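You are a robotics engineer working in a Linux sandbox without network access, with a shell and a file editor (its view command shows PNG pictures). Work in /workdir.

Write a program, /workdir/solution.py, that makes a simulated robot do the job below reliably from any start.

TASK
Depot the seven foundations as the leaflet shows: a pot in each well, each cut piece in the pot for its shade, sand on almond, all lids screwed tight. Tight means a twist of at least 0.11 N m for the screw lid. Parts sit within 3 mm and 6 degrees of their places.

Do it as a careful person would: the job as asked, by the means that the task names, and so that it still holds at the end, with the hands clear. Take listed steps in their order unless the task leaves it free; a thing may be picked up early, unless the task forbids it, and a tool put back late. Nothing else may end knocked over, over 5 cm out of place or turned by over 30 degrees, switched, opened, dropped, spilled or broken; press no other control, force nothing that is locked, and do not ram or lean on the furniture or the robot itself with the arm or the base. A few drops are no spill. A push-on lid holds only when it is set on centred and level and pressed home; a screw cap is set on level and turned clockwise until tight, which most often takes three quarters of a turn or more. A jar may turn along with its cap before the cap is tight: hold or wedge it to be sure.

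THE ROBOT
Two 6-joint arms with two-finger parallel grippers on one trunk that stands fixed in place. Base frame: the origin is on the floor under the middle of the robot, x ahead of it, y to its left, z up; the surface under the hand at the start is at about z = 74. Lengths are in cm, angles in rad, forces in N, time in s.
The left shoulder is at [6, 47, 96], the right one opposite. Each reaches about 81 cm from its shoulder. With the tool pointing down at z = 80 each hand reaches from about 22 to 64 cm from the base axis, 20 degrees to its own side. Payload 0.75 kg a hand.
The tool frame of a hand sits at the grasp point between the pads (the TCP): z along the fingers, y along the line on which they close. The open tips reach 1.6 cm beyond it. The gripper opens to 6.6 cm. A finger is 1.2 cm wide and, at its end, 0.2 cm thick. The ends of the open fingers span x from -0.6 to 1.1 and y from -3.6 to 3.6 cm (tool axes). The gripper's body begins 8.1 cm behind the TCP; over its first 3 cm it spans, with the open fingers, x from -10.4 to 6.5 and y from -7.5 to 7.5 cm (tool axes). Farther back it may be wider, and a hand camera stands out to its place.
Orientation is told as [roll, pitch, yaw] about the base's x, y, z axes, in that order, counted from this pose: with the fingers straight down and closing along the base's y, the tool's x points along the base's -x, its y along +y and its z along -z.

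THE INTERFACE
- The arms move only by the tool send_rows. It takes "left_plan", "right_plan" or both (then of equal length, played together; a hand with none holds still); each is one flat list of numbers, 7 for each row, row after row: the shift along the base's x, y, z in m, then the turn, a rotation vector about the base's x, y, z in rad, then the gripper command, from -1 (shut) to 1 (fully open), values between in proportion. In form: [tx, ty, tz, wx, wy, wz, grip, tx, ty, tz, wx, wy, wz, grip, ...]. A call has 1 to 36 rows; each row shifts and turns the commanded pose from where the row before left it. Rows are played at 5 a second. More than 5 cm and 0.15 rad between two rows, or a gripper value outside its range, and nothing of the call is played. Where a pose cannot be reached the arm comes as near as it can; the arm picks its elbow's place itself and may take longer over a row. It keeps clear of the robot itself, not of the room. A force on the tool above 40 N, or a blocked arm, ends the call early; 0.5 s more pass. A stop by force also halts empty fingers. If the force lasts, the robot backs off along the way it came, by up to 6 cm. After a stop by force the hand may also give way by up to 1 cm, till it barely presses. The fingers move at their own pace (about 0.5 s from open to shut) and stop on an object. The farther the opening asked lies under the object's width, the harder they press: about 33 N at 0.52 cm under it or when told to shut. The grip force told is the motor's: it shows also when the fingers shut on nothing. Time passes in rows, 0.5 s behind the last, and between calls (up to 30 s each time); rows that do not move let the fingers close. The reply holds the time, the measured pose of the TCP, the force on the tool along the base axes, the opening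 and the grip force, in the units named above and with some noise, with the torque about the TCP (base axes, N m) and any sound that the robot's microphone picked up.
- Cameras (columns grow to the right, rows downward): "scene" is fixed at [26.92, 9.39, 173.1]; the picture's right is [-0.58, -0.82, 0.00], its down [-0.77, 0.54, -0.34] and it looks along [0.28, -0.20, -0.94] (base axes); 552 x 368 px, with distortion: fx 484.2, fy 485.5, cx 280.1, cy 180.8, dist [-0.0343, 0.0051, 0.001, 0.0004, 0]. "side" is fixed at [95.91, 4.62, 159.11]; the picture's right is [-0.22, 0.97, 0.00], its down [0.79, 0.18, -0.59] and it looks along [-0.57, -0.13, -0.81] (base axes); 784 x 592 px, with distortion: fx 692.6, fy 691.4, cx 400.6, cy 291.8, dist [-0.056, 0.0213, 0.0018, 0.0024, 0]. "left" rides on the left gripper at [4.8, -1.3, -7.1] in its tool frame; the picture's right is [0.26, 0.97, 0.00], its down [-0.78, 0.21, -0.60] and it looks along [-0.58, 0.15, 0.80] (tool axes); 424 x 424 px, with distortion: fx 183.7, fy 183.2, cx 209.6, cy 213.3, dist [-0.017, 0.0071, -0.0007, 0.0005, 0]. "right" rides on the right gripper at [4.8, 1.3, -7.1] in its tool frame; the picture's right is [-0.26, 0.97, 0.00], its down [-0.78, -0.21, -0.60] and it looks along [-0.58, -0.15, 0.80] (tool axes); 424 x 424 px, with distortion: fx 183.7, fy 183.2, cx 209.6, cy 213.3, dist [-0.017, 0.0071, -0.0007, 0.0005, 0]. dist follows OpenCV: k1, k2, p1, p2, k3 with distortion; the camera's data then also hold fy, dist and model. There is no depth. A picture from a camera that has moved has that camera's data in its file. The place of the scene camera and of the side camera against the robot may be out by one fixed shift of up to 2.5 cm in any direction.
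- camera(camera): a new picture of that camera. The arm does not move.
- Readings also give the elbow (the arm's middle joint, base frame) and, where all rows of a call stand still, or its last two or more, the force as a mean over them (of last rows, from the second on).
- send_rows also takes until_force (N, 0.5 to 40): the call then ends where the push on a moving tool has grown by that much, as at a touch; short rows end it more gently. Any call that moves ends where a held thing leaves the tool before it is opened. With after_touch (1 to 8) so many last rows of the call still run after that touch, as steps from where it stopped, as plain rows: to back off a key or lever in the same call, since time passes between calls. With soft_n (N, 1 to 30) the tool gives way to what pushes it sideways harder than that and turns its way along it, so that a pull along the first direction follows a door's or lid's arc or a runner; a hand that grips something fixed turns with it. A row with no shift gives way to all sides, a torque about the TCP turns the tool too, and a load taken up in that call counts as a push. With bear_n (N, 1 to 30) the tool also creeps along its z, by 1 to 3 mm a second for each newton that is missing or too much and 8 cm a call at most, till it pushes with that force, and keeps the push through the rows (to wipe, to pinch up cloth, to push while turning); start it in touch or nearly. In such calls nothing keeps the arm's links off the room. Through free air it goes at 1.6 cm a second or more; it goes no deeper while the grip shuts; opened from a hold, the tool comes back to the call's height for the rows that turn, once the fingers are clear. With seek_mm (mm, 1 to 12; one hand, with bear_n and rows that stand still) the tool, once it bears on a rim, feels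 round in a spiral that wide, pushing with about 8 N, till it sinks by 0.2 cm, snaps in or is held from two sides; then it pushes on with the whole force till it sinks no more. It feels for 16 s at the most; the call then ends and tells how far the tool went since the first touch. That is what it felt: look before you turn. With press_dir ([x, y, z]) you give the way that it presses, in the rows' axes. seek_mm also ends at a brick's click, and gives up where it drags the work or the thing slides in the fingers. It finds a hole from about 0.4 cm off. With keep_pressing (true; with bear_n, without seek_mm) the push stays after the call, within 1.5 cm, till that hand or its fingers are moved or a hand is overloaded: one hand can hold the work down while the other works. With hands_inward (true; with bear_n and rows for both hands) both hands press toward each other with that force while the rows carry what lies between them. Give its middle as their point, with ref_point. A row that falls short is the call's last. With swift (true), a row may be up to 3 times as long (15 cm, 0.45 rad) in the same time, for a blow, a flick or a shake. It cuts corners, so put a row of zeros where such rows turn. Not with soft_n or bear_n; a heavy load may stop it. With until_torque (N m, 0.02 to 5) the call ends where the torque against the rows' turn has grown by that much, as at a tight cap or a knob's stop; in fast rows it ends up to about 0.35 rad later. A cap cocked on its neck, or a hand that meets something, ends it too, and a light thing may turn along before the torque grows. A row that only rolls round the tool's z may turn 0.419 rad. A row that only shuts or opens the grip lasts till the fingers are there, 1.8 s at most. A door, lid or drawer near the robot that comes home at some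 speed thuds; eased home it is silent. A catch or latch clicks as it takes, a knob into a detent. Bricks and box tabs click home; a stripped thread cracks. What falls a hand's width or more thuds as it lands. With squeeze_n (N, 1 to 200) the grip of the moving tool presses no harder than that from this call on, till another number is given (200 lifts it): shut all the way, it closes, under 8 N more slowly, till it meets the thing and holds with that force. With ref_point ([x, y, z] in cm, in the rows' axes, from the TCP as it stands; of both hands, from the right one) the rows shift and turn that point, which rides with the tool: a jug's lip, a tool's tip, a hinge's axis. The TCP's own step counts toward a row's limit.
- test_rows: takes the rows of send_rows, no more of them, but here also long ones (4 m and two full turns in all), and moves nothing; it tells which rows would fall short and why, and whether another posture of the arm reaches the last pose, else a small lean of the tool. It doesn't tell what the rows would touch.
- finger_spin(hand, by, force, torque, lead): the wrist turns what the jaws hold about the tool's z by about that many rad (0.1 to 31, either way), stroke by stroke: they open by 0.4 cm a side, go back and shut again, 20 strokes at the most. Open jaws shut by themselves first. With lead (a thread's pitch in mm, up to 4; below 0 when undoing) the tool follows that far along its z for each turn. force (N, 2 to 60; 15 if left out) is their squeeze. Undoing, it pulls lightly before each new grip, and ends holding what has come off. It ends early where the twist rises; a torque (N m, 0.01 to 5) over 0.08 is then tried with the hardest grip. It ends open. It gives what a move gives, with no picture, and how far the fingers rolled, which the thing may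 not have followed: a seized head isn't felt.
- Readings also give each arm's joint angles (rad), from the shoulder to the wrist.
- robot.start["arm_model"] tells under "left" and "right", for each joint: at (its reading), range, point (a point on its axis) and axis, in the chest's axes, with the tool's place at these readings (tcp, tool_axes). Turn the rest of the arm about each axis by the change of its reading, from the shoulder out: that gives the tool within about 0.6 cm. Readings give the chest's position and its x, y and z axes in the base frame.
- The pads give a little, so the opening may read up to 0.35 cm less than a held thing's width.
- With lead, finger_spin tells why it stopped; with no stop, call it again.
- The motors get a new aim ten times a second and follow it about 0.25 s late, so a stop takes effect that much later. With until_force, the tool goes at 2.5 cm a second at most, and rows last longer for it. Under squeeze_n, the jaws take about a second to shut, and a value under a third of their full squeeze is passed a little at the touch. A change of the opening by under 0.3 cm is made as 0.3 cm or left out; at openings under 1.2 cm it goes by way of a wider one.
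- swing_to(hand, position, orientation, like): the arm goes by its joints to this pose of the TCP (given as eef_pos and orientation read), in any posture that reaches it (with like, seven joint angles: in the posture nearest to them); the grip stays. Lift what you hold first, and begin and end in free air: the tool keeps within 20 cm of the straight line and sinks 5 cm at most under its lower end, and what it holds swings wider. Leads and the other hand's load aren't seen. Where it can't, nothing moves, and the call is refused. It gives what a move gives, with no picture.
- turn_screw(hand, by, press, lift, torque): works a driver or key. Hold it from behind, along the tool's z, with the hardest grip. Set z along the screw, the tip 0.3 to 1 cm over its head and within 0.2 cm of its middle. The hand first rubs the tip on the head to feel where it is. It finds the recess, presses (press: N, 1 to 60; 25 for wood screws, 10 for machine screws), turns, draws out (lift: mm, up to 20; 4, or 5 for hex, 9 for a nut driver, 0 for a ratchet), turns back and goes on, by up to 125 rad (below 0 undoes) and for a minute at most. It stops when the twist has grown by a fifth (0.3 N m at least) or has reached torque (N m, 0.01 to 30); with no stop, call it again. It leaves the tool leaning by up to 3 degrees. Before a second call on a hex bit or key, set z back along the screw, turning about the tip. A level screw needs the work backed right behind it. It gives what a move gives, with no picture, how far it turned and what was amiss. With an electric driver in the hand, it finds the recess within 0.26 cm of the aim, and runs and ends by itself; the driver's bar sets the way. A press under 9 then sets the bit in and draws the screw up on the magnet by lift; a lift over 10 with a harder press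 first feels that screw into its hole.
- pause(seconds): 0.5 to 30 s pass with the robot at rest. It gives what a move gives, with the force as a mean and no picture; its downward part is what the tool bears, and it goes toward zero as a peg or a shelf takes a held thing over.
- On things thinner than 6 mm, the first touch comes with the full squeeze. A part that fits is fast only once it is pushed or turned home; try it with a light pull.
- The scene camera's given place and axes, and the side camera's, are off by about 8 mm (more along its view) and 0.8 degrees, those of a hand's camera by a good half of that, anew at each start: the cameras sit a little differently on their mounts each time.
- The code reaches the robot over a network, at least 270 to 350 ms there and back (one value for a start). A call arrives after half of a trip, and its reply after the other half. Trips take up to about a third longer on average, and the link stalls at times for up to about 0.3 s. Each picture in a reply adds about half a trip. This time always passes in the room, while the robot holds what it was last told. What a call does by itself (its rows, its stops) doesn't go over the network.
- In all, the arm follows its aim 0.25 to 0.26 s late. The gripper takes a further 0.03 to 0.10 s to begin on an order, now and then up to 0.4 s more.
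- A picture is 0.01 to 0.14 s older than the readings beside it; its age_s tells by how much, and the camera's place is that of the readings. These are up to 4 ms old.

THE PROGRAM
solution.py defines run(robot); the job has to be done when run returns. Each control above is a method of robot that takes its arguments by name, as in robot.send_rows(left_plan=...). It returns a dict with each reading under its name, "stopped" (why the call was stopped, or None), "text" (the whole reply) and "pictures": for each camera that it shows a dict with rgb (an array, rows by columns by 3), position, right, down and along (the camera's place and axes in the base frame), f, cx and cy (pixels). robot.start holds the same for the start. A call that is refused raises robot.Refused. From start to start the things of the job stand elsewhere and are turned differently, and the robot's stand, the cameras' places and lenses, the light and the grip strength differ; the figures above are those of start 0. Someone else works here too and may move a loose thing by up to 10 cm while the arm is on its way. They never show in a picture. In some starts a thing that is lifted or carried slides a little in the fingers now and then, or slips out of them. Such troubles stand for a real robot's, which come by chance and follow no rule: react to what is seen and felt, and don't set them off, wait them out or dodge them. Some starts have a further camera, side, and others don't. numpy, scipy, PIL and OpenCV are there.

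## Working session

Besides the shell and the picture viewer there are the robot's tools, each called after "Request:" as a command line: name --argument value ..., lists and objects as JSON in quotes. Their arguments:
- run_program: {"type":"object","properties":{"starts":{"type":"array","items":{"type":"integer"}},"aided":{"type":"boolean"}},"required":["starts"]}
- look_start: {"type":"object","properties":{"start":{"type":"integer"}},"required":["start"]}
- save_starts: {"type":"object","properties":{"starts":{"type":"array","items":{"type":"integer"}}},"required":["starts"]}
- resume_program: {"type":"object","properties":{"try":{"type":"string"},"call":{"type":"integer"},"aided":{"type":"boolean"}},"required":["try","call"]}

Start 0 reads:
time_s: 0.0
left_eef_pos: [34.53, 6.94, 98.57]
left_orientation: [0.014, 0.009, -0.003]
left_ft_force: [-0.3, 0.2, 0.2]
left_moment: [-0.02, -0.03, 0.0]
left_gripper_width: 6.6
left_grip_force: 0.2
left_joint angles: [0.951, 0.497, 0.0, 1.107, 0.0, 1.555, 0.948]
left_elbow: [17.31, 31.09, 119.49]
right_eef_pos: [41.91, -23.03, 98.84]
right_orientation: [-0.009, 0.016, 0.004]
right_ft_force: [0.5, -0.4, 1.2]
right_moment: [-0.04, 0.04, -0.02]
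right_gripper_width: 6.6
right_grip_force: 0.1
right_joint angles: [0.588, 0.274, 0.0, 1.447, 0.002, 1.44, 0.583]
right_elbow: [17.51, -39.3, 123.28]
chest position: [-0.01, -0.01, 95.99]
chest axes: [[1.0, 0.0004, 0.0], [-0.0004, 1.0, 0.0], [0.0, 0.0, 1.0]]
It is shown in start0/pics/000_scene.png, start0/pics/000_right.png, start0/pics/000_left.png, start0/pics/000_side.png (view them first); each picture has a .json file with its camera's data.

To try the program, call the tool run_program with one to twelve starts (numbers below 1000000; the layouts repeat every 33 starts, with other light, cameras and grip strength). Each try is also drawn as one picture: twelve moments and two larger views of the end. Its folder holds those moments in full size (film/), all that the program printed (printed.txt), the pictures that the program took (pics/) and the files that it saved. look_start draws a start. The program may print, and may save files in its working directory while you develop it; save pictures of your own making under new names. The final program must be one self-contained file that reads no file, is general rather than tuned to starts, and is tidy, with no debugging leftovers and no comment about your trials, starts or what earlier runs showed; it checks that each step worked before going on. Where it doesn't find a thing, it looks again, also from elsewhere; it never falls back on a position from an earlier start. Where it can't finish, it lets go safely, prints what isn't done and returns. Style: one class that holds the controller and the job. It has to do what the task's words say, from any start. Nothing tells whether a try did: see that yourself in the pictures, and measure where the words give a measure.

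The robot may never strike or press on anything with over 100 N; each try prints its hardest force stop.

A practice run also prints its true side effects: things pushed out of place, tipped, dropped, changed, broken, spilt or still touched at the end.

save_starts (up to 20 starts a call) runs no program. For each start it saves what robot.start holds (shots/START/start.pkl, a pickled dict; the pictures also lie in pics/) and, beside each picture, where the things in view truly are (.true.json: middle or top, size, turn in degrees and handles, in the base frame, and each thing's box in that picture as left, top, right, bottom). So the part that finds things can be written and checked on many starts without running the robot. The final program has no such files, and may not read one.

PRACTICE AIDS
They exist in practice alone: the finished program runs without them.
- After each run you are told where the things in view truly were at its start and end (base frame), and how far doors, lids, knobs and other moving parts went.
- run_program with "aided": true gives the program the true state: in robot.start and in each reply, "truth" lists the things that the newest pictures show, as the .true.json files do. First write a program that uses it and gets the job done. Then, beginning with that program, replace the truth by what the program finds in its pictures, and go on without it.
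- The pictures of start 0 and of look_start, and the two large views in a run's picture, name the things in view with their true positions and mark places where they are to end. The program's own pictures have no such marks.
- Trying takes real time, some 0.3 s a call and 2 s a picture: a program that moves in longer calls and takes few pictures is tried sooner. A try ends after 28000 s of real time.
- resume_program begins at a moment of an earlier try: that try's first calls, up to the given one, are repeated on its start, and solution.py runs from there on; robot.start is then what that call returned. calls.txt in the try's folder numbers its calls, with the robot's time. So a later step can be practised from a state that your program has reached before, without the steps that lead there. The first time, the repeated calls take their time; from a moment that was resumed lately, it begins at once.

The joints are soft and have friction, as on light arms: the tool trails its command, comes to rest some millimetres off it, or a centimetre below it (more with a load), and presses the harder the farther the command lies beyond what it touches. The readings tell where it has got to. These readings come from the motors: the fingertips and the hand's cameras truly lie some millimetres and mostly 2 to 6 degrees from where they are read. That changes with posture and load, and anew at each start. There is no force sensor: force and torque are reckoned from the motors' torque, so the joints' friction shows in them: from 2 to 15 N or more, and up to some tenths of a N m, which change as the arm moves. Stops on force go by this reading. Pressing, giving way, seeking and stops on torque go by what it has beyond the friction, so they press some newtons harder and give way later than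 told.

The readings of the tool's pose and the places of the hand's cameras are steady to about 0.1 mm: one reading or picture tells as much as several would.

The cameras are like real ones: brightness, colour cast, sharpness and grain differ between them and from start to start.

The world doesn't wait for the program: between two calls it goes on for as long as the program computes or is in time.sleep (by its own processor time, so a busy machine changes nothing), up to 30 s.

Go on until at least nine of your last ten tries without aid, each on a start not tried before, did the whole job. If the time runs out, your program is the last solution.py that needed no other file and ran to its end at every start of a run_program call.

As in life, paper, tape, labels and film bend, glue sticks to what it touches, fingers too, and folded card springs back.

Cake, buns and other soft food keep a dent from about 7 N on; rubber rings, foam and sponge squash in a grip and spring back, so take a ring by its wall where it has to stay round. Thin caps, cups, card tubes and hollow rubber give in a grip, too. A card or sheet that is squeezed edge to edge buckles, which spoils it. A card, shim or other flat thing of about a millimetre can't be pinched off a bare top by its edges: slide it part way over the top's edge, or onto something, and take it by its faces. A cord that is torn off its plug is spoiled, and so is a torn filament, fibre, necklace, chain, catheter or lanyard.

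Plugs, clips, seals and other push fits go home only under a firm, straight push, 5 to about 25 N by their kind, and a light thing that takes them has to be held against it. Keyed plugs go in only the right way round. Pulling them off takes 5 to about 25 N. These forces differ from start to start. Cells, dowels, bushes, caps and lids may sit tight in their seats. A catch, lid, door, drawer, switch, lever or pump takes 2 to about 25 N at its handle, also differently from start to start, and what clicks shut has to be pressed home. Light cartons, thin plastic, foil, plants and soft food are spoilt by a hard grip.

```bash
cd /workdir; ls -laR . | head -60; nproc; free -g; python3 -c "import numpy, scipy, cv2, PIL; print(numpy.__version__, scipy.__version__, cv2.__version__, PIL.__version__)"; python3 --version
```

```text
.:
total 16
drwxr-xr-x  4 agent agent 4096 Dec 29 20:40 .
drwxr-xr-x 22 root  root  4096 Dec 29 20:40 ..
drwxr-xr-x  2 agent agent 4096 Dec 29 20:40 pics
drwxr-xr-x  3 agent agent 4096 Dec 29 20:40 start0

./pics:
total 8
drwxr-xr-x 2 agent agent 4096 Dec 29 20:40 .
drwxr-xr-x 4 agent agent 4096 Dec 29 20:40 ..

./start0:
total 12
drwxr-xr-x 3 agent agent 4096 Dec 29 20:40 .
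drwxr-xr-x 4 agent agent 4096 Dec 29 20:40 ..
drwxr-xr-x 2 agent agent 4096 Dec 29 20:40 pics

./start0/pics:
total 1376
drwxr-xr-x 2 agent agent   4096 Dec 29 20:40 .
drwxr-xr-x 3 agent agent   4096 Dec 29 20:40 ..
-rw-r--r-- 1 agent agent    272 Jan  1  1970 000_left.json
-rw-r--r-- 1 agent agent 226990 Jan  1  1970 000_left.png
-rw-r--r-- 1 agent agent    276 Jan  1  1970 000_right.json
-rw-r--r-- 1 agent agent 273186 Jan  1  1970 000_right.png
-rw-r--r-- 1 agent agent    271 Jan  1  1970 000_scene.json
-rw-r--r-- 1 agent agent 320900 Jan  1  1970 000_scene.png
-rw-r--r-- 1 agent agent    272 Jan  1  1970 000_side.json
-rw-r--r-- 1 agent agent 553825 Jan  1  1970 000_side.png
2
               total        used        free      shared  buff/cache   available
Mem:               3           0           3           0           0           3
Swap:              0           0           0
2.3.5 1.16.1 4.12.0 12.3.0
Python 3.13.15
```

View /workdir/start0/pics/000_scene.png

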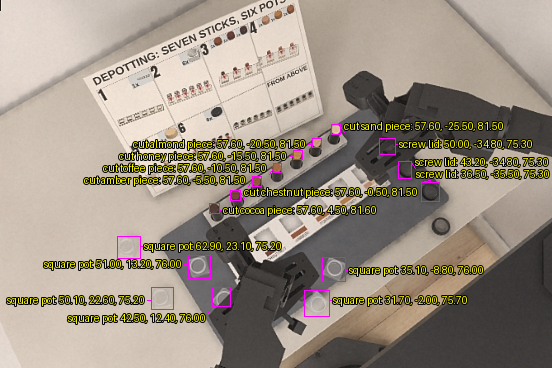

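View /workdir/start0/pics/000_side.png

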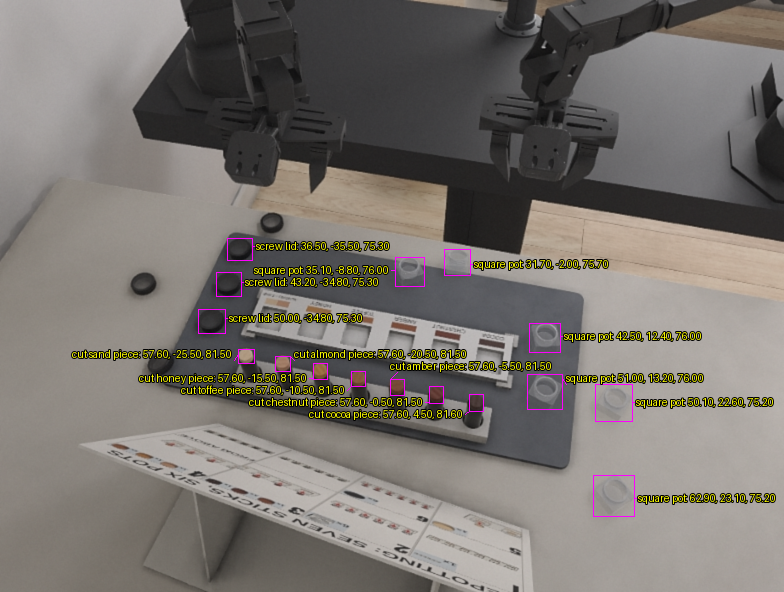

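View /workdir/start0/pics/000_left.png

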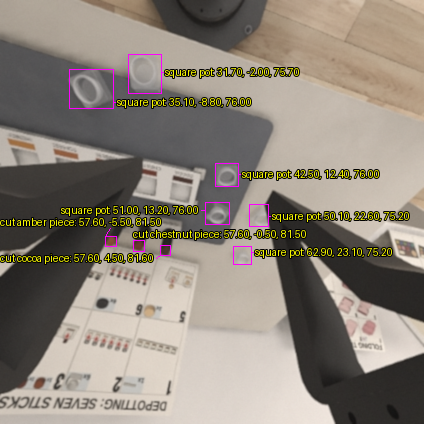

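View /workdir/start0/pics/000_right.png

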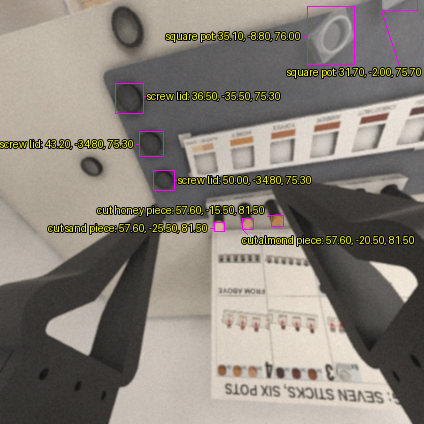

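Request:
save_starts --starts '[0,1,2,3,4,5,6,7,8,9,10,11,12,13,14,15,16,17,18,19]'

```text
shots/0: start.pkl, pics/000_scene.true.json, pics/000_right.true.json, pics/000_left.true.json, pics/000_side.true.json
shots/1: start.pkl, pics/000_scene.true.json, pics/000_right.true.json, pics/000_left.true.json, pics/000_side.true.json
shots/2: start.pkl, pics/000_scene.true.json, pics/000_right.true.json, pics/000_left.true.json, pics/000_side.true.json
shots/3: start.pkl, pics/000_scene.true.json, pics/000_right.true.json, pics/000_left.true.json, pics/000_side.true.json
shots/4: start.pkl, pics/000_scene.true.json, pics/000_right.true.json, pics/000_left.true.json, pics/000_side.true.json
shots/5: start.pkl, pics/000_scene.true.json, pics/000_right.true.json, pics/000_left.true.json, pics/000_side.true.json
shots/6: start.pkl, pics/000_scene.true.json, pics/000_right.true.json, pics/000_left.true.json, pics/000_side.true.json
shots/7: start.pkl, pics/000_scene.true.json, pics/000_right.true.json, pics/000_left.true.json, pics/000_side.true.json
shots/8: start.pkl, pics/000_scene.true.json, pics/000_right.true.json, pics/000_left.true.json, pics/000_side.true.json
shots/9: start.pkl, pics/000_scene.true.json, pics/000_right.true.json, pics/000_left.true.json, pics/000_side.true.json
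shots/10: start.pkl, pics/000_scene.true.json, pics/000_right.true.json, pics/000_left.true.json, pics/000_side.true.json
shots/11: start.pkl, pics/000_scene.true.json, pics/000_right.true.json, pics/000_left.true.json, pics/000_side.true.json
shots/12: start.pkl, pics/000_scene.true.json, pics/000_right.true.json, pics/000_left.true.json, pics/000_side.true.json
shots/13: start.pkl, pics/000_scene.true.json, pics/000_right.true.json, pics/000_left.true.json, pics/000_side.true.json
shots/14: start.pkl, pics/000_scene.true.json, pics/000_right.true.json, pics/000_left.true.json, pics/000_side.true.json
shots/15: start.pkl, pics/000_scene.true.json, pics/000_right.true.json, pics/000_left.true.json, pics/000_side.true.json
shots/16: start.pkl, pics/000_scene.true.json, pics/000_right.true.json, pics/000_left.true.json, pics/000_side.true.json
shots/17: start.pkl, pics/000_scene.true.json, pics/000_right.true.json, pics/000_left.true.json, pics/000_side.true.json
shots/18: start.pkl, pics/000_scene.true.json, pics/000_right.true.json, pics/000_left.true.json, pics/000_side.true.json
shots/19: start.pkl, pics/000_scene.true.json, pics/000_right.true.json, pics/000_left.true.json, pics/000_side.true.json
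```

```bash
cd /workdir; cat start0/pics/*.json; ls -R shots | head -40
```

```text
{"position": [29.72, 5.52, 105.6], "right": [-0.2533, 0.9673, 0.0164], "down": [0.7826, 0.1949, 0.5912], "along": [0.5687, 0.1626, -0.8063], "f": 183.7, "cx": 209.6, "cy": 213.3, "fy": 183.2, "dist": [-0.017, 0.0071, -0.0007, 0.0005, 0], "model": "radial", "age_s": 0.044}{"position": [37.2, -21.77, 105.98], "right": [0.2513, 0.9678, -0.0119], "down": [0.7863, -0.1969, 0.5857], "along": [0.5645, -0.1566, -0.8105], "f": 183.7, "cx": 209.6, "cy": 213.3, "fy": 183.2, "dist": [-0.017, 0.0071, -0.0007, 0.0005, 0], "model": "radial", "age_s": 0.037}{"position": [26.92, 9.39, 173.1], "right": [-0.5752, -0.818, 0.0], "down": [-0.7692, 0.5409, -0.3401], "along": [0.2782, -0.1956, -0.9404], "f": 484.2, "cx": 280.1, "cy": 180.8, "fy": 485.5, "dist": [-0.0343, 0.0051, 0.001, 0.0004, 0], "model": "radial", "age_s": 0.044}{"position": [95.91, 4.62, 159.11], "right": [-0.2239, 0.9746, 0.0], "down": [0.7901, 0.1815, -0.5855], "along": [-0.5707, -0.1311, -0.8106], "f": 692.6, "cx": 400.6, "cy": 291.8, "fy": 691.4, "dist": [-0.056, 0.0213, 0.0018, 0.0024, 0], "model": "radial", "age_s": 0.093}shots:
0
1
10
11
12
13
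14
15
16
17
18
19
2
3
4
5
6
7
8
9

shots/0:
pics
start.pkl

shots/0/pics:
000_left.json
000_left.png
000_left.true.json
000_right.json
000_right.png
000_right.true.json
000_scene.json
000_scene.png
000_scene.true.json
000_side.json
000_side.png
000_side.true.json
```

Request:
save_starts --starts '[20,21,22,23,24,25,26,27,28,29,30,31,32]'

```text
shots/20: start.pkl, pics/000_scene.true.json, pics/000_right.true.json, pics/000_left.true.json, pics/000_side.true.json
shots/21: start.pkl, pics/000_scene.true.json, pics/000_right.true.json, pics/000_left.true.json, pics/000_side.true.json
shots/22: start.pkl, pics/000_scene.true.json, pics/000_right.true.json, pics/000_left.true.json, pics/000_side.true.json
shots/23: start.pkl, pics/000_scene.true.json, pics/000_right.true.json, pics/000_left.true.json, pics/000_side.true.json
shots/24: start.pkl, pics/000_scene.true.json, pics/000_right.true.json, pics/000_left.true.json, pics/000_side.true.json
shots/25: start.pkl, pics/000_scene.true.json, pics/000_right.true.json, pics/000_left.true.json, pics/000_side.true.json
shots/26: start.pkl, pics/000_scene.true.json, pics/000_right.true.json, pics/000_left.true.json, pics/000_side.true.json
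shots/27: start.pkl, pics/000_scene.true.json, pics/000_right.true.json, pics/000_left.true.json, pics/000_side.true.json
shots/28: start.pkl, pics/000_scene.true.json, pics/000_right.true.json, pics/000_left.true.json, pics/000_side.true.json
shots/29: start.pkl, pics/000_scene.true.json, pics/000_right.true.json, pics/000_left.true.json, pics/000_side.true.json
shots/30: start.pkl, pics/000_scene.true.json, pics/000_right.true.json, pics/000_left.true.json, pics/000_side.true.json
shots/31: start.pkl, pics/000_scene.true.json, pics/000_right.true.json, pics/000_left.true.json, pics/000_side.true.json
shots/32: start.pkl, pics/000_scene.true.json, pics/000_right.true.json, pics/000_left.true.json, pics/000_side.true.json
```

```bash
cd /workdir; cat shots/0/pics/000_side.true.json; echo; python3 -c "
import pickle
s=pickle.load(open('shots/0/start.pkl','rb'))
for k,v in s.items():
    if k=='pictures':
        for c,p in v.items(): print(c,{a:(b if a!='rgb' else b.shape) for a,b in p.items()})
    else: print(k,':',v)
"
```

```text
{"time_s": 0.0, "things": [{"name": "square pot", "centre": [50.1, 22.6, 75.2], "size": [3.6, 3.6, 2.4], "yaw": 67.0, "tilt": 0, "foot_top_z": [74.0, 76.4], "box": [595, 384, 632, 421]}, {"name": "square pot", "centre": [35.1, -8.8, 76.0], "size": [3.6, 3.6, 2.4], "yaw": -148.0, "tilt": 0, "foot_top_z": [74.8, 77.2], "box": [395, 257, 424, 286]}, {"name": "square pot", "centre": [62.9, 23.1, 75.2], "size": [3.6, 3.6, 2.4], "yaw": -46.0, "tilt": 0, "foot_top_z": [74.0, 76.4], "box": [593, 475, 634, 516]}, {"name": "square pot", "centre": [42.5, 12.4, 76.0], "size": [3.6, 3.6, 2.4], "yaw": 16.0, "tilt": 0, "foot_top_z": [74.8, 77.2], "box": [529, 323, 560, 352]}, {"name": "square pot", "centre": [51.0, 13.2, 76.0], "size": [3.6, 3.6, 2.4], "yaw":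 163.0, "tilt": 0, "foot_top_z": [74.8, 77.2], "box": [527, 374, 562, 409]}, {"name": "square pot", "centre": [31.7, -2.0, 75.7], "size": [3.6, 3.6, 2.4], "yaw": -167.0, "tilt": 17, "foot_top_z": [73.9, 77.5], "box": [444, 249, 470, 275]}, {"name": "cut cocoa piece", "centre": [57.6, 4.5, 81.6], "size": [1.8, 1.8, 1.0], "yaw": -90.0, "tilt": 0, "foot_top_z": [81.0, 82.1], "box": [469, 394, 483, 411]}, {"name": "cut chestnut piece", "centre": [57.6, -0.5, 81.5], "size": [1.8, 1.8, 1.0], "yaw": -90.0, "tilt": 0, "foot_top_z": [81.0, 82.1], "box": [429, 386, 443, 403]}, {"name": "cut amber piece", "centre": [57.6, -5.5, 81.5], "size": [1.8, 1.8, 1.0], "yaw": -90.0, "tilt": 0, "foot_top_z": [81.0, 82.0], "box": [390, 379, 404, 395]}, {"name": "cut toffee piece", "centre": [57.6, -10.5, 81.5], "size": [1.8, 1.8, 1.0], "yaw": -90.0, "tilt": 0, "foot_top_z": [81.0, 82.0], "box": [351, 371, 365, 386]}, {"name": "cut honey piece", "centre": [57.6, -15.5, 81.5], "size": [1.8, 1.8, 0.9], "yaw": -90.0, "tilt": 0, "foot_top_z": [81.0, 82.0], "box": [313, 363, 327, 379]}, {"name": "cut almond piece", "centre": [57.6, -20.5, 81.5], "size": [1.8, 1.8, 0.9], "yaw": -90.0, "tilt": 0, "foot_top_z": [81.0, 82.0], "box": [275, 356, 290, 371]}, {"name": "cut sand piece", "centre": [57.6, -25.5, 81.5], "size": [1.8, 1.8, 0.9], "yaw": -90.0, "tilt": 0, "foot_top_z": [81.0, 81.9], "box": [238, 349, 254, 363]}, {"name": "screw lid", "centre": [36.5, -35.5, 75.3], "size": [3.7, 3.7, 1.1], "yaw": -96.0, "tilt": 0, "foot_top_z": [74.8, 75.9], "box": [227, 238, 252, 260]}, {"name": "screw lid", "centre": [50.0, -34.8, 75.3], "size": [3.7, 3.7, 1.1], "yaw": -90.0, "tilt": 0, "foot_top_z": [74.8, 75.9], "box": [198, 309, 225, 333]}, {"name": "screw lid", "centre": [43.2, -34.8, 75.3], "size": [3.7, 3.7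, 1.1], "yaw": -90.0, "tilt": 0, "foot_top_z": [74.8, 75.9], "box": [216, 272, 241, 296]}]}
stopped : None
text : time_s: 0.0
left_eef_pos: [34.53, 6.94, 98.57]
left_orientation: [0.014, 0.009, -0.003]
left_ft_force: [-0.3, 0.2, 0.2]
left_moment: [-0.02, -0.03, 0.0]
left_gripper_width: 6.6
left_grip_force: 0.2
left_joint angles: [0.951, 0.497, 0.0, 1.107, 0.0, 1.555, 0.948]
left_elbow: [17.31, 31.09, 119.49]
right_eef_pos: [41.91, -23.03, 98.84]
right_orientation: [-0.009, 0.016, 0.004]
right_ft_force: [0.5, -0.4, 1.2]
right_moment: [-0.04, 0.04, -0.02]
right_gripper_width: 6.6
right_grip_force: 0.1
right_joint angles: [0.588, 0.274, 0.0, 1.447, 0.002, 1.44, 0.583]
right_elbow: [17.51, -39.3, 123.28]
chest position: [-0.01, -0.01, 95.99]
chest axes: [[1.0, 0.0004, 0.0], [-0.0004, 1.0, 0.0], [0.0, 0.0, 1.0]]
time_s : 0.0
left_eef_pos : [34.53, 6.94, 98.57]
left_orientation : [0.014, 0.009, -0.003]
left_ft_force : [-0.3, 0.2, 0.2]
left_moment : [-0.02, -0.03, 0.0]
left_gripper_width : 6.6
left_grip_force : 0.2
left_joint angles : [0.951, 0.497, 0.0, 1.107, 0.0, 1.555, 0.948]
left_elbow : [17.31, 31.09, 119.49]
right_eef_pos : [41.91, -23.03, 98.84]
right_orientation : [-0.009, 0.016, 0.004]
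right_ft_force : [0.5, -0.4, 1.2]
right_moment : [-0.04, 0.04, -0.02]
right_gripper_width : 6.6
right_grip_force : 0.1
right_joint angles : [0.588, 0.274, 0.0, 1.447, 0.002, 1.44, 0.583]
right_elbow : [17.51, -39.3, 123.28]
chest position : [-0.01, -0.01, 95.99]
chest axes : [[1.0, 0.0004, 0.0], [-0.0004, 1.0, 0.0], [0.0, 0.0, 1.0]]
scene {'position': array([ 26.92,   9.39, 173.1 ]), 'right': array([-0.5752, -0.818 ,  0.    ]), 'down': array([-0.7692,  0.5409, -0.3401]), 'along': array([ 0.2782, -0.1956, -0.9404]), 'f': 484.2, 'cx': 280.1, 'cy': 180.8, 'fy': 485.5, 'dist': array([-0.0343,  0.0051,  0.001 ,  0.0004,  0.    ]), 'model': 'radial', 'age_s': 0.044, 'rgb': (368, 552, 3)}
right {'position': array([ 37.2 , -21.77, 105.98]), 'right': array([ 0.2513,  0.9678, -0.0119]), 'down': array([ 0.7863, -0.1969,  0.5857]), 'along': array([ 0.5645, -0.1566, -0.8105]), 'f': 183.7, 'cx': 209.6, 'cy': 213.3, 'fy': 183.2, 'dist': array([-0.017 ,  0.0071, -0.0007,  0.0005,  0.    ]), 'model': 'radial', 'age_s': 0.037, 'rgb': (424, 424, 3)}
left {'position': array([ 29.72,   5.52, 105.6 ]), 'right': array([-0.2533,  0.9673,  0.0164]), 'down': array([0.7826, 0.1949, 0.5912]), 'along': array([ 0.5687,  0.1626, -0.8063]), 'f': 183.7, 'cx': 209.6, 'cy': 213.3, 'fy': 183.2, 'dist': array([-0.017 ,  0.0071, -0.0007,  0.0005,  0.    ]), 'model': 'radial', 'age_s': 0.044, 'rgb': (424, 424, 3)}
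side {'position': array([ 95.91,   4.62, 159.11]), 'right': array([-0.2239,  0.9746,  0.    ]), 'down': array([ 0.7901,  0.1815, -0.5855]), 'along': array([-0.5707, -0.1311, -0.8106]), 'f': 692.6, 'cx': 400.6, 'cy': 291.8, 'fy': 691.4, 'dist': array([-0.056 ,  0.0213,  0.0018,  0.0024,  0.    ]), 'model': 'radial', 'age_s': 0.093, 'rgb': (592, 784, 3)}
arm_model : {'left': {'at': [0.9519, 0.49777, 0.0, 1.10584, 0.00035, 1.55509, 0.94702], 'range': [[-3.05433, 3.05433], [-1.81514, 1.22173], [0.0, 0.0], [0.03491, 3.10669], [-3.05433, 3.05433], [-1.8326, 2.19911], [-3.05433, 3.05433]], 'point': [[6.0, 47.0, -4.8], [6.0, 47.0, 0.0], [6.0, 47.0, 0.0], [17.35, 31.07, 23.52], [28.94, 14.79, 22.86], [34.74, 6.65, 22.53], [34.64, 6.79, 12.06]], 'axis': [[0.0, 0.0, -1.0], [0.8145, 0.5802, 0.0], [0.0, 0.0, 0.0], [0.8145, 0.5802, 0.0], [-0.5799, 0.8141, 0.0328], [0.8145, 0.5802, -0.0004], [0.0102, -0.0137, 0.9999]], 'slides': [False, False, False, False, False, False, False], 'tcp': [34.55, 6.92, 2.56], 'tool_axes': [[-0.9999, 0.004, 0.0095], [0.0041, 0.9999, 0.0137], [-0.0094, 0.0137, -0.9999]]}, 'right': {'at': [0.58765, 0.27367, 0.0, 1.44635, 0.00175, 1.43955, 0.58311], 'range': [[-3.05433, 3.05433], [-1.81514, 1.22173], [0.0, 0.0], [0.03491, 3.10669], [-3.05433, 3.05433], [-1.8326, 2.19911], [-3.05433, 3.05433]], 'point': [[6.0, -47.0, -4.8], [6.0, -47.0, 0.0], [6.0, -47.0, 0.0], [17.52, -39.33, 27.27], [33.98, -28.36, 24.3], [42.21, -22.88, 22.82], [42.04, -22.97, 12.34]], 'axis': [[0.0, 0.0, 1.0], [-0.5544, 0.8322, 0.0], [0.0, 0.0, 0.0], [-0.5544, 0.8322, 0.0], [0.823, 0.5483, -0.1486], [-0.5542, 0.8324, 0.0017], [-0.0159, -0.0086, -0.9998]], 'slides': [False, False, False, False, False, False, False], 'tcp': [41.9, -23.05, 2.84], 'tool_axes': [[-0.9999, -0.0035, 0.0152], [-0.0036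, 1.0, -0.0085], [-0.0151, -0.0086, -0.9998]]}}
```

```bash
cd /workdir; mkdir -p v; cat > up.py <<'E'
import sys, cv2
# usage: up.py in out scale [x0 y0 x1 y1]
im=cv2.imread(sys.argv[1]); s=float(sys.argv[3])
if len(sys.argv)>4:
    x0,y0,x1,y1=map(int,sys.argv[4:8]); im=im[y0:y1,x0:x1]
cv2.imwrite(sys.argv[2],cv2.resize(im,None,fx=s,fy=s,interpolation=cv2.INTER_CUBIC))
E
python3 up.py shots/0/pics/000_scene.png v/a.png 2.5; python3 up.py shots/0/pics/000_side.png v/b.png 2.5 100 180 680 592;  python3 up.py shots/0/pics/000_right.png v/c.png 2.5; python3 up.py shots/0/pics/000_scene.png v/d.png 5 70 0 340 200
```

```text
(no output)
```

View /workdir/v/a.png

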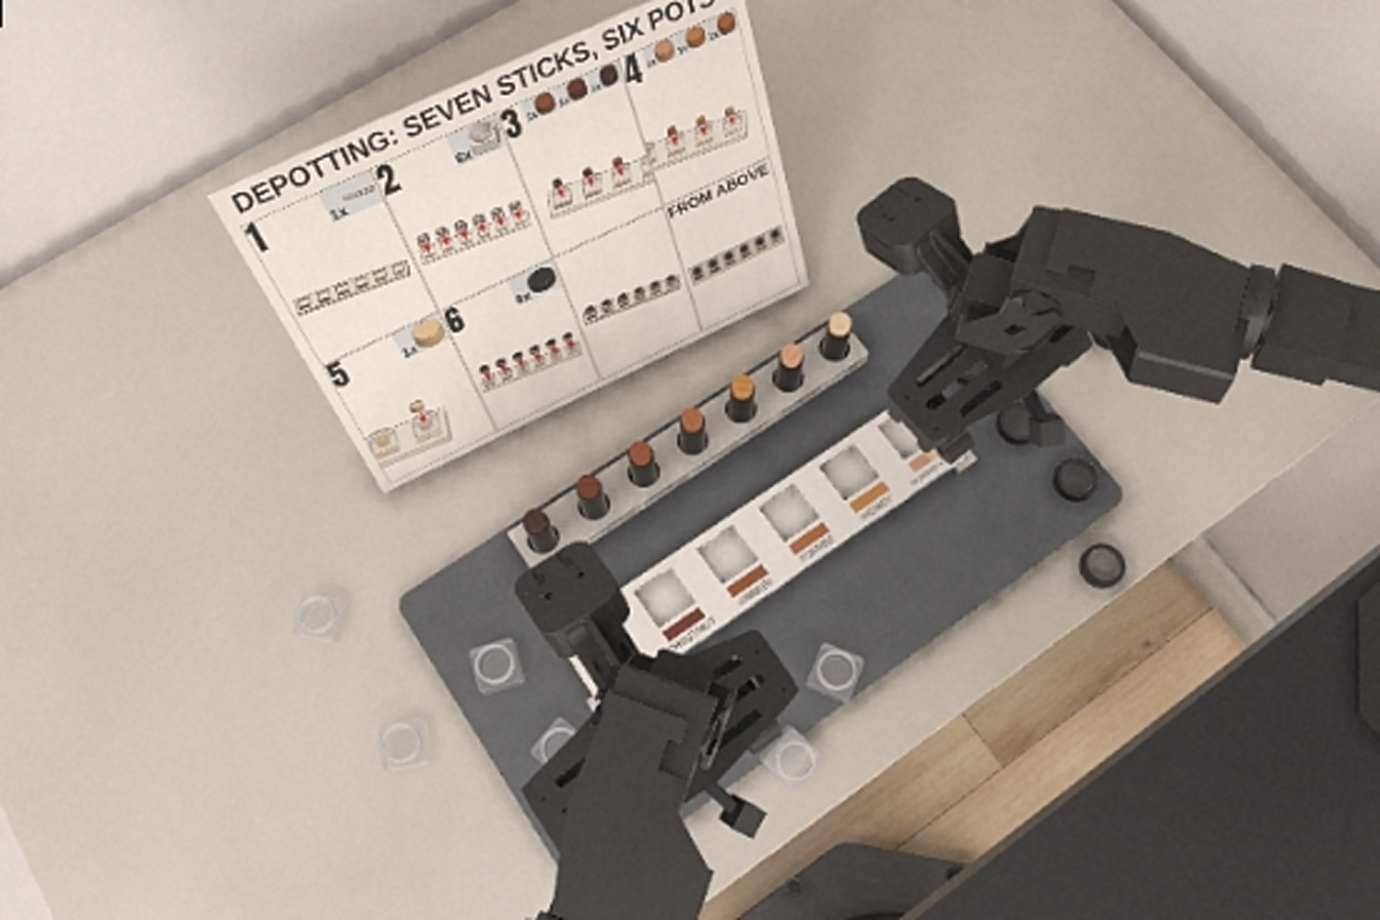

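View /workdir/v/b.png

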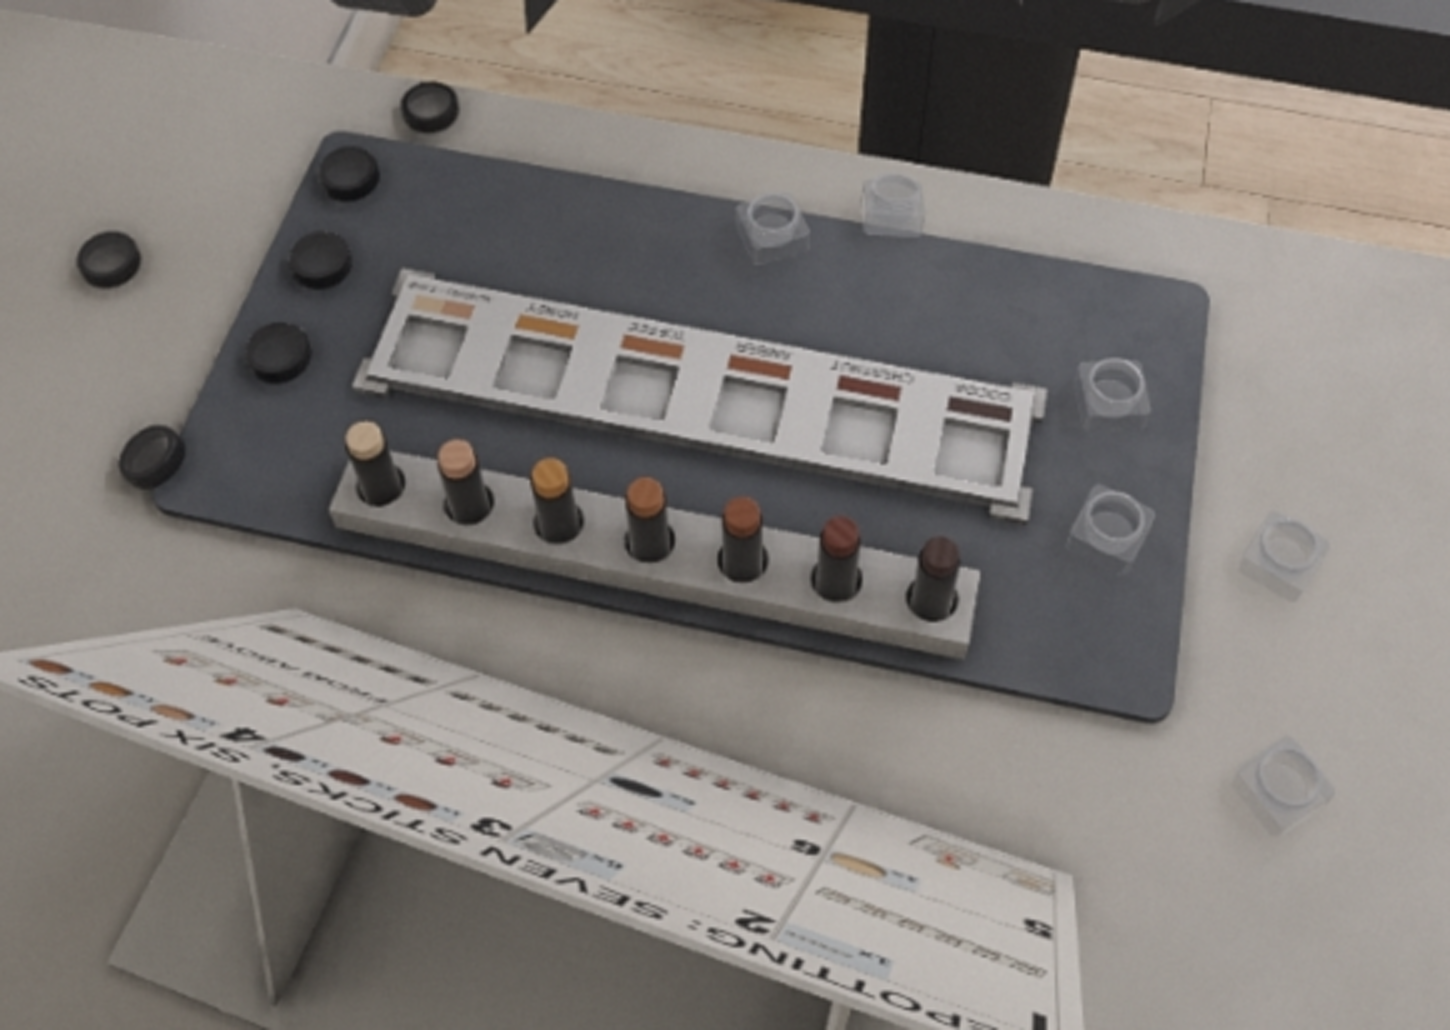

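View /workdir/v/d.png

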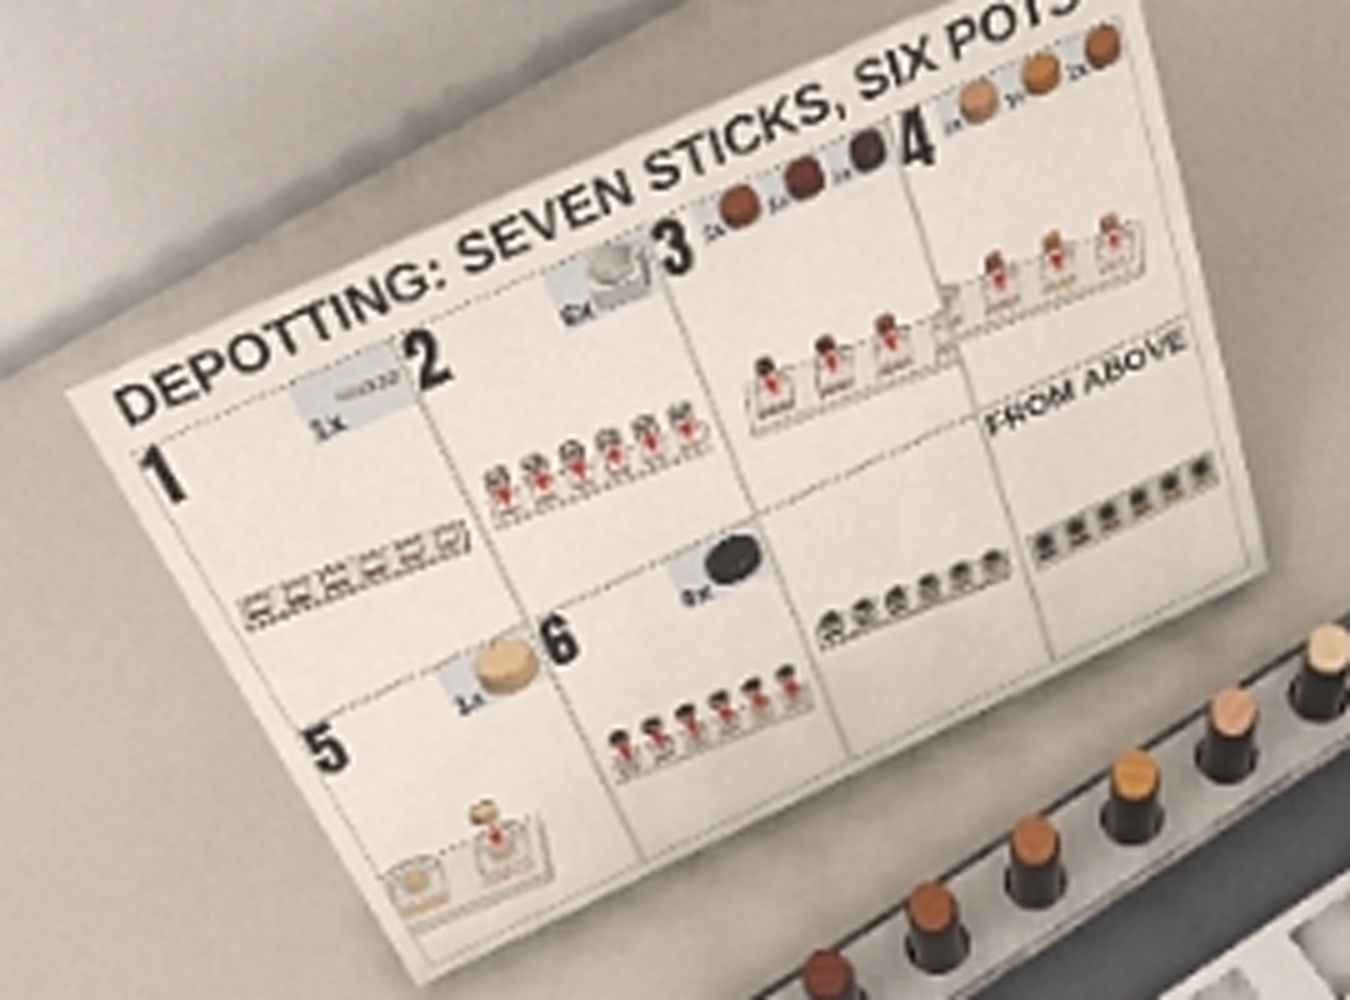

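```bash
cd /workdir; cat > tr.py <<'E'
import json,glob
def truth(s):
    T={}
    for f in sorted(glob.glob(f'shots/{s}/pics/*.true.json')):
        for t in json.load(open(f))['things']:
            k=(t['name'],tuple(t.get('centre',t.get('top',[]))))
            T[k]={a:b for a,b in t.items() if a!='box'}
    return [T[k] for k in sorted(T)]
if __name__=='__main__':
    import sys
    for s in sys.argv[1:]:
        print('---',s)
        for t in truth(s): print(t)
E
python3 tr.py 0 1 2 3
```

```text
--- 0
{'name': 'cut almond piece', 'centre': [57.6, -20.5, 81.5], 'size': [1.8, 1.8, 0.9], 'yaw': -90.0, 'tilt': 0, 'foot_top_z': [81.0, 82.0]}
{'name': 'cut amber piece', 'centre': [57.6, -5.5, 81.5], 'size': [1.8, 1.8, 1.0], 'yaw': -90.0, 'tilt': 0, 'foot_top_z': [81.0, 82.0]}
{'name': 'cut chestnut piece', 'centre': [57.6, -0.5, 81.5], 'size': [1.8, 1.8, 1.0], 'yaw': -90.0, 'tilt': 0, 'foot_top_z': [81.0, 82.1]}
{'name': 'cut cocoa piece', 'centre': [57.6, 4.5, 81.6], 'size': [1.8, 1.8, 1.0], 'yaw': -90.0, 'tilt': 0, 'foot_top_z': [81.0, 82.1]}
{'name': 'cut honey piece', 'centre': [57.6, -15.5, 81.5], 'size': [1.8, 1.8, 0.9], 'yaw': -90.0, 'tilt': 0, 'foot_top_z': [81.0, 82.0]}
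{'name': 'cut sand piece', 'centre': [57.6, -25.5, 81.5], 'size': [1.8, 1.8, 0.9], 'yaw': -90.0, 'tilt': 0, 'foot_top_z': [81.0, 81.9]}
{'name': 'cut toffee piece', 'centre': [57.6, -10.5, 81.5], 'size': [1.8, 1.8, 1.0], 'yaw': -90.0, 'tilt': 0, 'foot_top_z': [81.0, 82.0]}
{'name': 'screw lid', 'centre': [36.5, -35.5, 75.3], 'size': [3.7, 3.7, 1.1], 'yaw': -96.0, 'tilt': 0, 'foot_top_z': [74.8, 75.9]}
{'name': 'screw lid', 'centre': [43.2, -34.8, 75.3], 'size': [3.7, 3.7, 1.1], 'yaw': -90.0, 'tilt': 0, 'foot_top_z': [74.8, 75.9]}
{'name': 'screw lid', 'centre': [50.0, -34.8, 75.3], 'size': [3.7, 3.7, 1.1], 'yaw': -90.0, 'tilt': 0, 'foot_top_z': [74.8, 75.9]}
{'name': 'square pot', 'centre': [31.7, -2.0, 75.7], 'size': [3.6, 3.6, 2.4], 'yaw': -167.0, 'tilt': 17, 'foot_top_z': [73.9, 77.5]}
{'name': 'square pot', 'centre': [35.1, -8.8, 76.0], 'size': [3.6, 3.6, 2.4], 'yaw': -148.0, 'tilt': 0, 'foot_top_z': [74.8, 77.2]}
{'name': 'square pot', 'centre': [42.5, 12.4, 76.0], 'size': [3.6, 3.6, 2.4], 'yaw': 16.0, 'tilt': 0, 'foot_top_z': [74.8, 77.2]}
{'name': 'square pot', 'centre': [50.1, 22.6, 75.2], 'size': [3.6, 3.6, 2.4], 'yaw': 67.0, 'tilt': 0, 'foot_top_z': [74.0, 76.4]}
{'name': 'square pot', 'centre': [51.0, 13.2, 76.0], 'size': [3.6, 3.6, 2.4], 'yaw': 163.0, 'tilt': 0, 'foot_top_z': [74.8, 77.2]}
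{'name': 'square pot', 'centre': [62.9, 23.1, 75.2], 'size': [3.6, 3.6, 2.4], 'yaw': -46.0, 'tilt': 0, 'foot_top_z': [74.0, 76.4]}
--- 1
{'name': 'cut almond piece', 'centre': [57.6, -15.5, 81.5], 'size': [1.8, 1.8, 0.9], 'yaw': -90.0, 'tilt': 0, 'foot_top_z': [81.0, 82.0]}
{'name': 'cut amber piece', 'centre': [57.6, -0.5, 81.5], 'size': [1.8, 1.8, 1.0], 'yaw': -90.0, 'tilt': 0, 'foot_top_z': [81.0, 82.0]}
{'name': 'cut chestnut piece', 'centre': [57.6, 4.5, 81.5], 'size': [1.8, 1.8, 1.0], 'yaw': -90.0, 'tilt': 0, 'foot_top_z': [81.0, 82.1]}
{'name': 'cut cocoa piece', 'centre': [57.6, 9.5, 81.6], 'size': [1.8, 1.8, 1.0], 'yaw': -90.0, 'tilt': 0, 'foot_top_z': [81.0, 82.1]}
{'name': 'cut honey piece', 'centre': [57.6, -10.5, 81.5], 'size': [1.8, 1.8, 0.9], 'yaw': -90.0, 'tilt': 0, 'foot_top_z': [81.0, 82.0]}
{'name': 'cut sand piece', 'centre': [57.6, -20.5, 81.5], 'size': [1.8, 1.8, 0.9], 'yaw': -90.0, 'tilt': 0, 'foot_top_z': [81.0, 81.9]}
{'name': 'cut toffee piece', 'centre': [57.6, -5.5, 81.5], 'size': [1.8, 1.8, 1.0], 'yaw': -90.0, 'tilt': 0, 'foot_top_z': [81.0, 82.0]}
{'name': 'screw lid', 'centre': [43.2, -29.8, 75.3], 'size': [3.7, 3.7, 1.1], 'yaw': -90.0, 'tilt': 0, 'foot_top_z': [74.8, 75.9]}
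{'name': 'screw lid', 'centre': [49.1, -28.1, 75.3], 'size': [3.7, 3.7, 1.1], 'yaw': 61.0, 'tilt': 0, 'foot_top_z': [74.8, 75.9]}
{'name': 'screw lid', 'centre': [60.0, -33.1, 75.1], 'size': [3.7, 3.7, 1.1], 'yaw': 7.0, 'tilt': 19, 'foot_top_z': [73.8, 76.5]}
{'name': 'square pot', 'centre': [31.2, -26.2, 75.6], 'size': [3.6, 3.6, 2.4], 'yaw': 103.0, 'tilt': 14, 'foot_top_z': [74.0, 77.3]}
{'name': 'square pot', 'centre': [33.3, 6.4, 76.0], 'size': [3.6, 3.6, 2.4], 'yaw': 92.0, 'tilt': 0, 'foot_top_z': [74.8, 77.2]}
{'name': 'square pot', 'centre': [36.1, -6.5, 76.0], 'size': [3.6, 3.6, 2.4], 'yaw': -145.0, 'tilt': 0, 'foot_top_z': [74.8, 77.2]}
{'name': 'square pot', 'centre': [38.3, 28.5, 75.2], 'size': [3.6, 3.6, 2.4], 'yaw': 169.0, 'tilt': 0, 'foot_top_z': [74.0, 76.4]}
{'name': 'square pot', 'centre': [55.5, 17.5, 76.0], 'size': [3.6, 3.6, 2.4], 'yaw': -122.0, 'tilt': 0, 'foot_top_z': [74.8, 77.2]}
{'name': 'square pot', 'centre': [64.1, 27.9, 75.2], 'size': [3.6, 3.6, 2.4], 'yaw': -36.0, 'tilt': 0, 'foot_top_z': [74.0, 76.4]}
--- 2
{'name': 'cut almond piece', 'centre': [57.6, -15.5, 81.5], 'size': [1.8, 1.8, 0.9], 'yaw': -90.0, 'tilt': 0, 'foot_top_z': [81.0, 82.0]}
{'name': 'cut amber piece', 'centre': [57.6, -0.5, 81.5], 'size': [1.8, 1.8, 1.0], 'yaw': -90.0, 'tilt': 0, 'foot_top_z': [81.0, 82.0]}
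{'name': 'cut chestnut piece', 'centre': [57.6, 4.5, 81.5], 'size': [1.8, 1.8, 1.0], 'yaw': -90.0, 'tilt': 0, 'foot_top_z': [81.0, 82.1]}
{'name': 'cut cocoa piece', 'centre': [57.6, 9.5, 81.6], 'size': [1.8, 1.8, 1.0], 'yaw': -90.0, 'tilt': 0, 'foot_top_z': [81.0, 82.1]}
{'name': 'cut honey piece', 'centre': [57.6, -10.5, 81.5], 'size': [1.8, 1.8, 0.9], 'yaw': -90.0, 'tilt': 0, 'foot_top_z': [81.0, 82.0]}
{'name': 'cut sand piece', 'centre': [57.6, -20.5, 81.5], 'size': [1.8, 1.8, 0.9], 'yaw': -90.0, 'tilt': 0, 'foot_top_z': [81.0, 81.9]}
{'name': 'cut toffee piece', 'centre': [57.6, -5.5, 81.5], 'size': [1.8, 1.8, 1.0], 'yaw': -90.0, 'tilt': 0, 'foot_top_z': [81.0, 82.0]}
{'name': 'screw lid', 'centre': [44.0, -27.9, 75.3], 'size': [3.7, 3.7, 1.1], 'yaw': 69.0, 'tilt': 0, 'foot_top_z': [74.8, 75.9]}
{'name': 'screw lid', 'centre': [50.0, -29.8, 75.3], 'size': [3.7, 3.7, 1.1], 'yaw': -90.0, 'tilt': 0, 'foot_top_z': [74.8, 75.9]}
{'name': 'screw lid', 'centre': [59.4, -27.2, 75.3], 'size': [3.7, 3.7, 1.1], 'yaw': 77.0, 'tilt': 0, 'foot_top_z': [74.8, 75.9]}
{'name': 'square pot', 'centre': [29.4, 13.6, 75.2], 'size': [3.6, 3.6, 2.4], 'yaw': 73.0, 'tilt': 0, 'foot_top_z': [74.0, 76.4]}
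{'name': 'square pot', 'centre': [32.6, 23.6, 75.7], 'size': [3.6, 3.6, 2.4], 'yaw': 54.0, 'tilt': 15, 'foot_top_z': [73.9, 77.6]}
{'name': 'square pot', 'centre': [42.0, 20.9, 76.0], 'size': [3.6, 3.6, 2.4], 'yaw': 56.0, 'tilt': 0, 'foot_top_z': [74.8, 77.2]}
{'name': 'square pot', 'centre': [51.5, 18.5, 76.0], 'size': [3.6, 3.6, 2.4], 'yaw': 50.0, 'tilt': 0, 'foot_top_z': [74.8, 77.2]}
{'name': 'square pot', 'centre': [54.1, 28.4, 75.2], 'size': [3.6, 3.6, 2.4], 'yaw': 81.0, 'tilt': 0, 'foot_top_z': [74.0, 76.4]}
{'name': 'square pot', 'centre': [61.3, 30.4, 75.2], 'size': [3.6, 3.6, 2.4], 'yaw': -41.0, 'tilt': 0, 'foot_top_z': [74.0, 76.4]}
--- 3
{'name': 'cut almond piece', 'centre': [57.6, -15.5, 81.5], 'size': [1.8, 1.8, 0.9], 'yaw': -90.0, 'tilt': 0, 'foot_top_z': [81.0, 82.0]}
{'name': 'cut amber piece', 'centre': [57.6, -0.5, 81.5], 'size': [1.8, 1.8, 1.0], 'yaw': -90.0, 'tilt': 0, 'foot_top_z': [81.0, 82.0]}
{'name': 'cut chestnut piece', 'centre': [57.6, 4.5, 81.5], 'size': [1.8, 1.8, 1.0], 'yaw': -90.0, 'tilt': 0, 'foot_top_z': [81.0, 82.1]}
{'name': 'cut cocoa piece', 'centre': [57.6, 9.5, 81.6], 'size': [1.8, 1.8, 1.0], 'yaw': -90.0, 'tilt': 0, 'foot_top_z': [81.0, 82.1]}
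{'name': 'cut honey piece', 'centre': [57.6, -10.5, 81.5], 'size': [1.8, 1.8, 0.9], 'yaw': -90.0, 'tilt': 0, 'foot_top_z': [81.0, 82.0]}
{'name': 'cut sand piece', 'centre': [57.6, -20.5, 81.5], 'size': [1.8, 1.8, 0.9], 'yaw': -90.0, 'tilt': 0, 'foot_top_z': [81.0, 81.9]}
{'name': 'cut toffee piece', 'centre': [57.6, -5.5, 81.5], 'size': [1.8, 1.8, 1.0], 'yaw': -90.0, 'tilt': 0, 'foot_top_z': [81.0, 82.0]}
{'name': 'screw lid', 'centre': [36.6, -39.3, 74.5], 'size': [3.7, 3.7, 1.1], 'yaw': 164.0, 'tilt': 0, 'foot_top_z': [74.0, 75.1]}
{'name': 'screw lid', 'centre': [43.2, -29.8, 75.3], 'size': [3.7, 3.7, 1.1], 'yaw': -90.0, 'tilt': 0, 'foot_top_z': [74.8, 75.9]}
{'name': 'screw lid', 'centre': [48.7, -32.8, 75.3], 'size': [3.7, 3.7, 1.1], 'yaw': 107.0, 'tilt': 0, 'foot_top_z': [74.8, 75.9]}
{'name': 'square pot', 'centre': [29.7, 5.4, 75.2], 'size': [3.6, 3.6, 2.4], 'yaw': -150.0, 'tilt': 0, 'foot_top_z': [74.0, 76.4]}
{'name': 'square pot', 'centre': [30.2, -27.8, 75.2], 'size': [3.6, 3.6, 2.4], 'yaw': 62.0, 'tilt': 0, 'foot_top_z': [74.0, 76.4]}
{'name': 'square pot', 'centre': [35.0, 33.7, 75.2], 'size': [3.6, 3.6, 2.4], 'yaw': 106.0, 'tilt': 0, 'foot_top_z': [74.0, 76.4]}
{'name': 'square pot', 'centre': [52.5, 17.6, 76.0], 'size': [3.6, 3.6, 2.4], 'yaw': 32.0, 'tilt': 0, 'foot_top_z': [74.8, 77.2]}
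{'name': 'square pot', 'centre': [59.4, 27.2, 75.2], 'size': [3.6, 3.6, 2.4], 'yaw': -23.0, 'tilt': 0, 'foot_top_z': [74.0, 76.4]}
{'name': 'square pot', 'centre': [62.0, 20.1, 75.7], 'size': [3.6, 3.6, 2.4], 'yaw': -156.0, 'tilt': 15, 'foot_top_z': [73.9, 77.5]}
```

```bash
cd /workdir; cat > mont.py <<'E'
import cv2,numpy as np,sys,os
def mont(files,out,cols,scale=1.0,labels=None):
    ims=[]
    for i,f in enumerate(files):
        im=cv2.imread(f) if isinstance(f,str) else f
        if im is None: continue
        im=cv2.resize(im,None,fx=scale,fy=scale,interpolation=cv2.INTER_CUBIC if scale>1 else cv2.INTER_AREA)
        l=labels[i] if labels else (f if isinstance(f,str) else str(i))
        cv2.putText(im,str(l)[-40:],(4,14),0,0.45,(0,0,255),1)
        ims.append(im)
    h=max(i.shape[0] for i in ims); w=max(i.shape[1] for i in ims)
    rows=(len(ims)+cols-1)//cols
    M=np.zeros((rows*h,cols*w,3),np.uint8)
    for k,im in enumerate(ims):
        M[k//cols*h:k//cols*h+im.shape[0],k%cols*w:k%cols*w+im.shape[1]]=im
    cv2.imwrite(out,M)
if __name__=='__main__':
    mont(sys.argv[4:],sys.argv[1],int(sys.argv[2]),float(sys.argv[3]))
E
python3 mont.py v/a.png 3 1 shots/{1,2,3,4,5,6,7,8,9}/pics/000_scene.png; python3 mont.py v/b.png 3 0.75 shots/{1,2,3,4,5,6,7,8,9}/pics/000_side.png
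```

```text
(no output)
```

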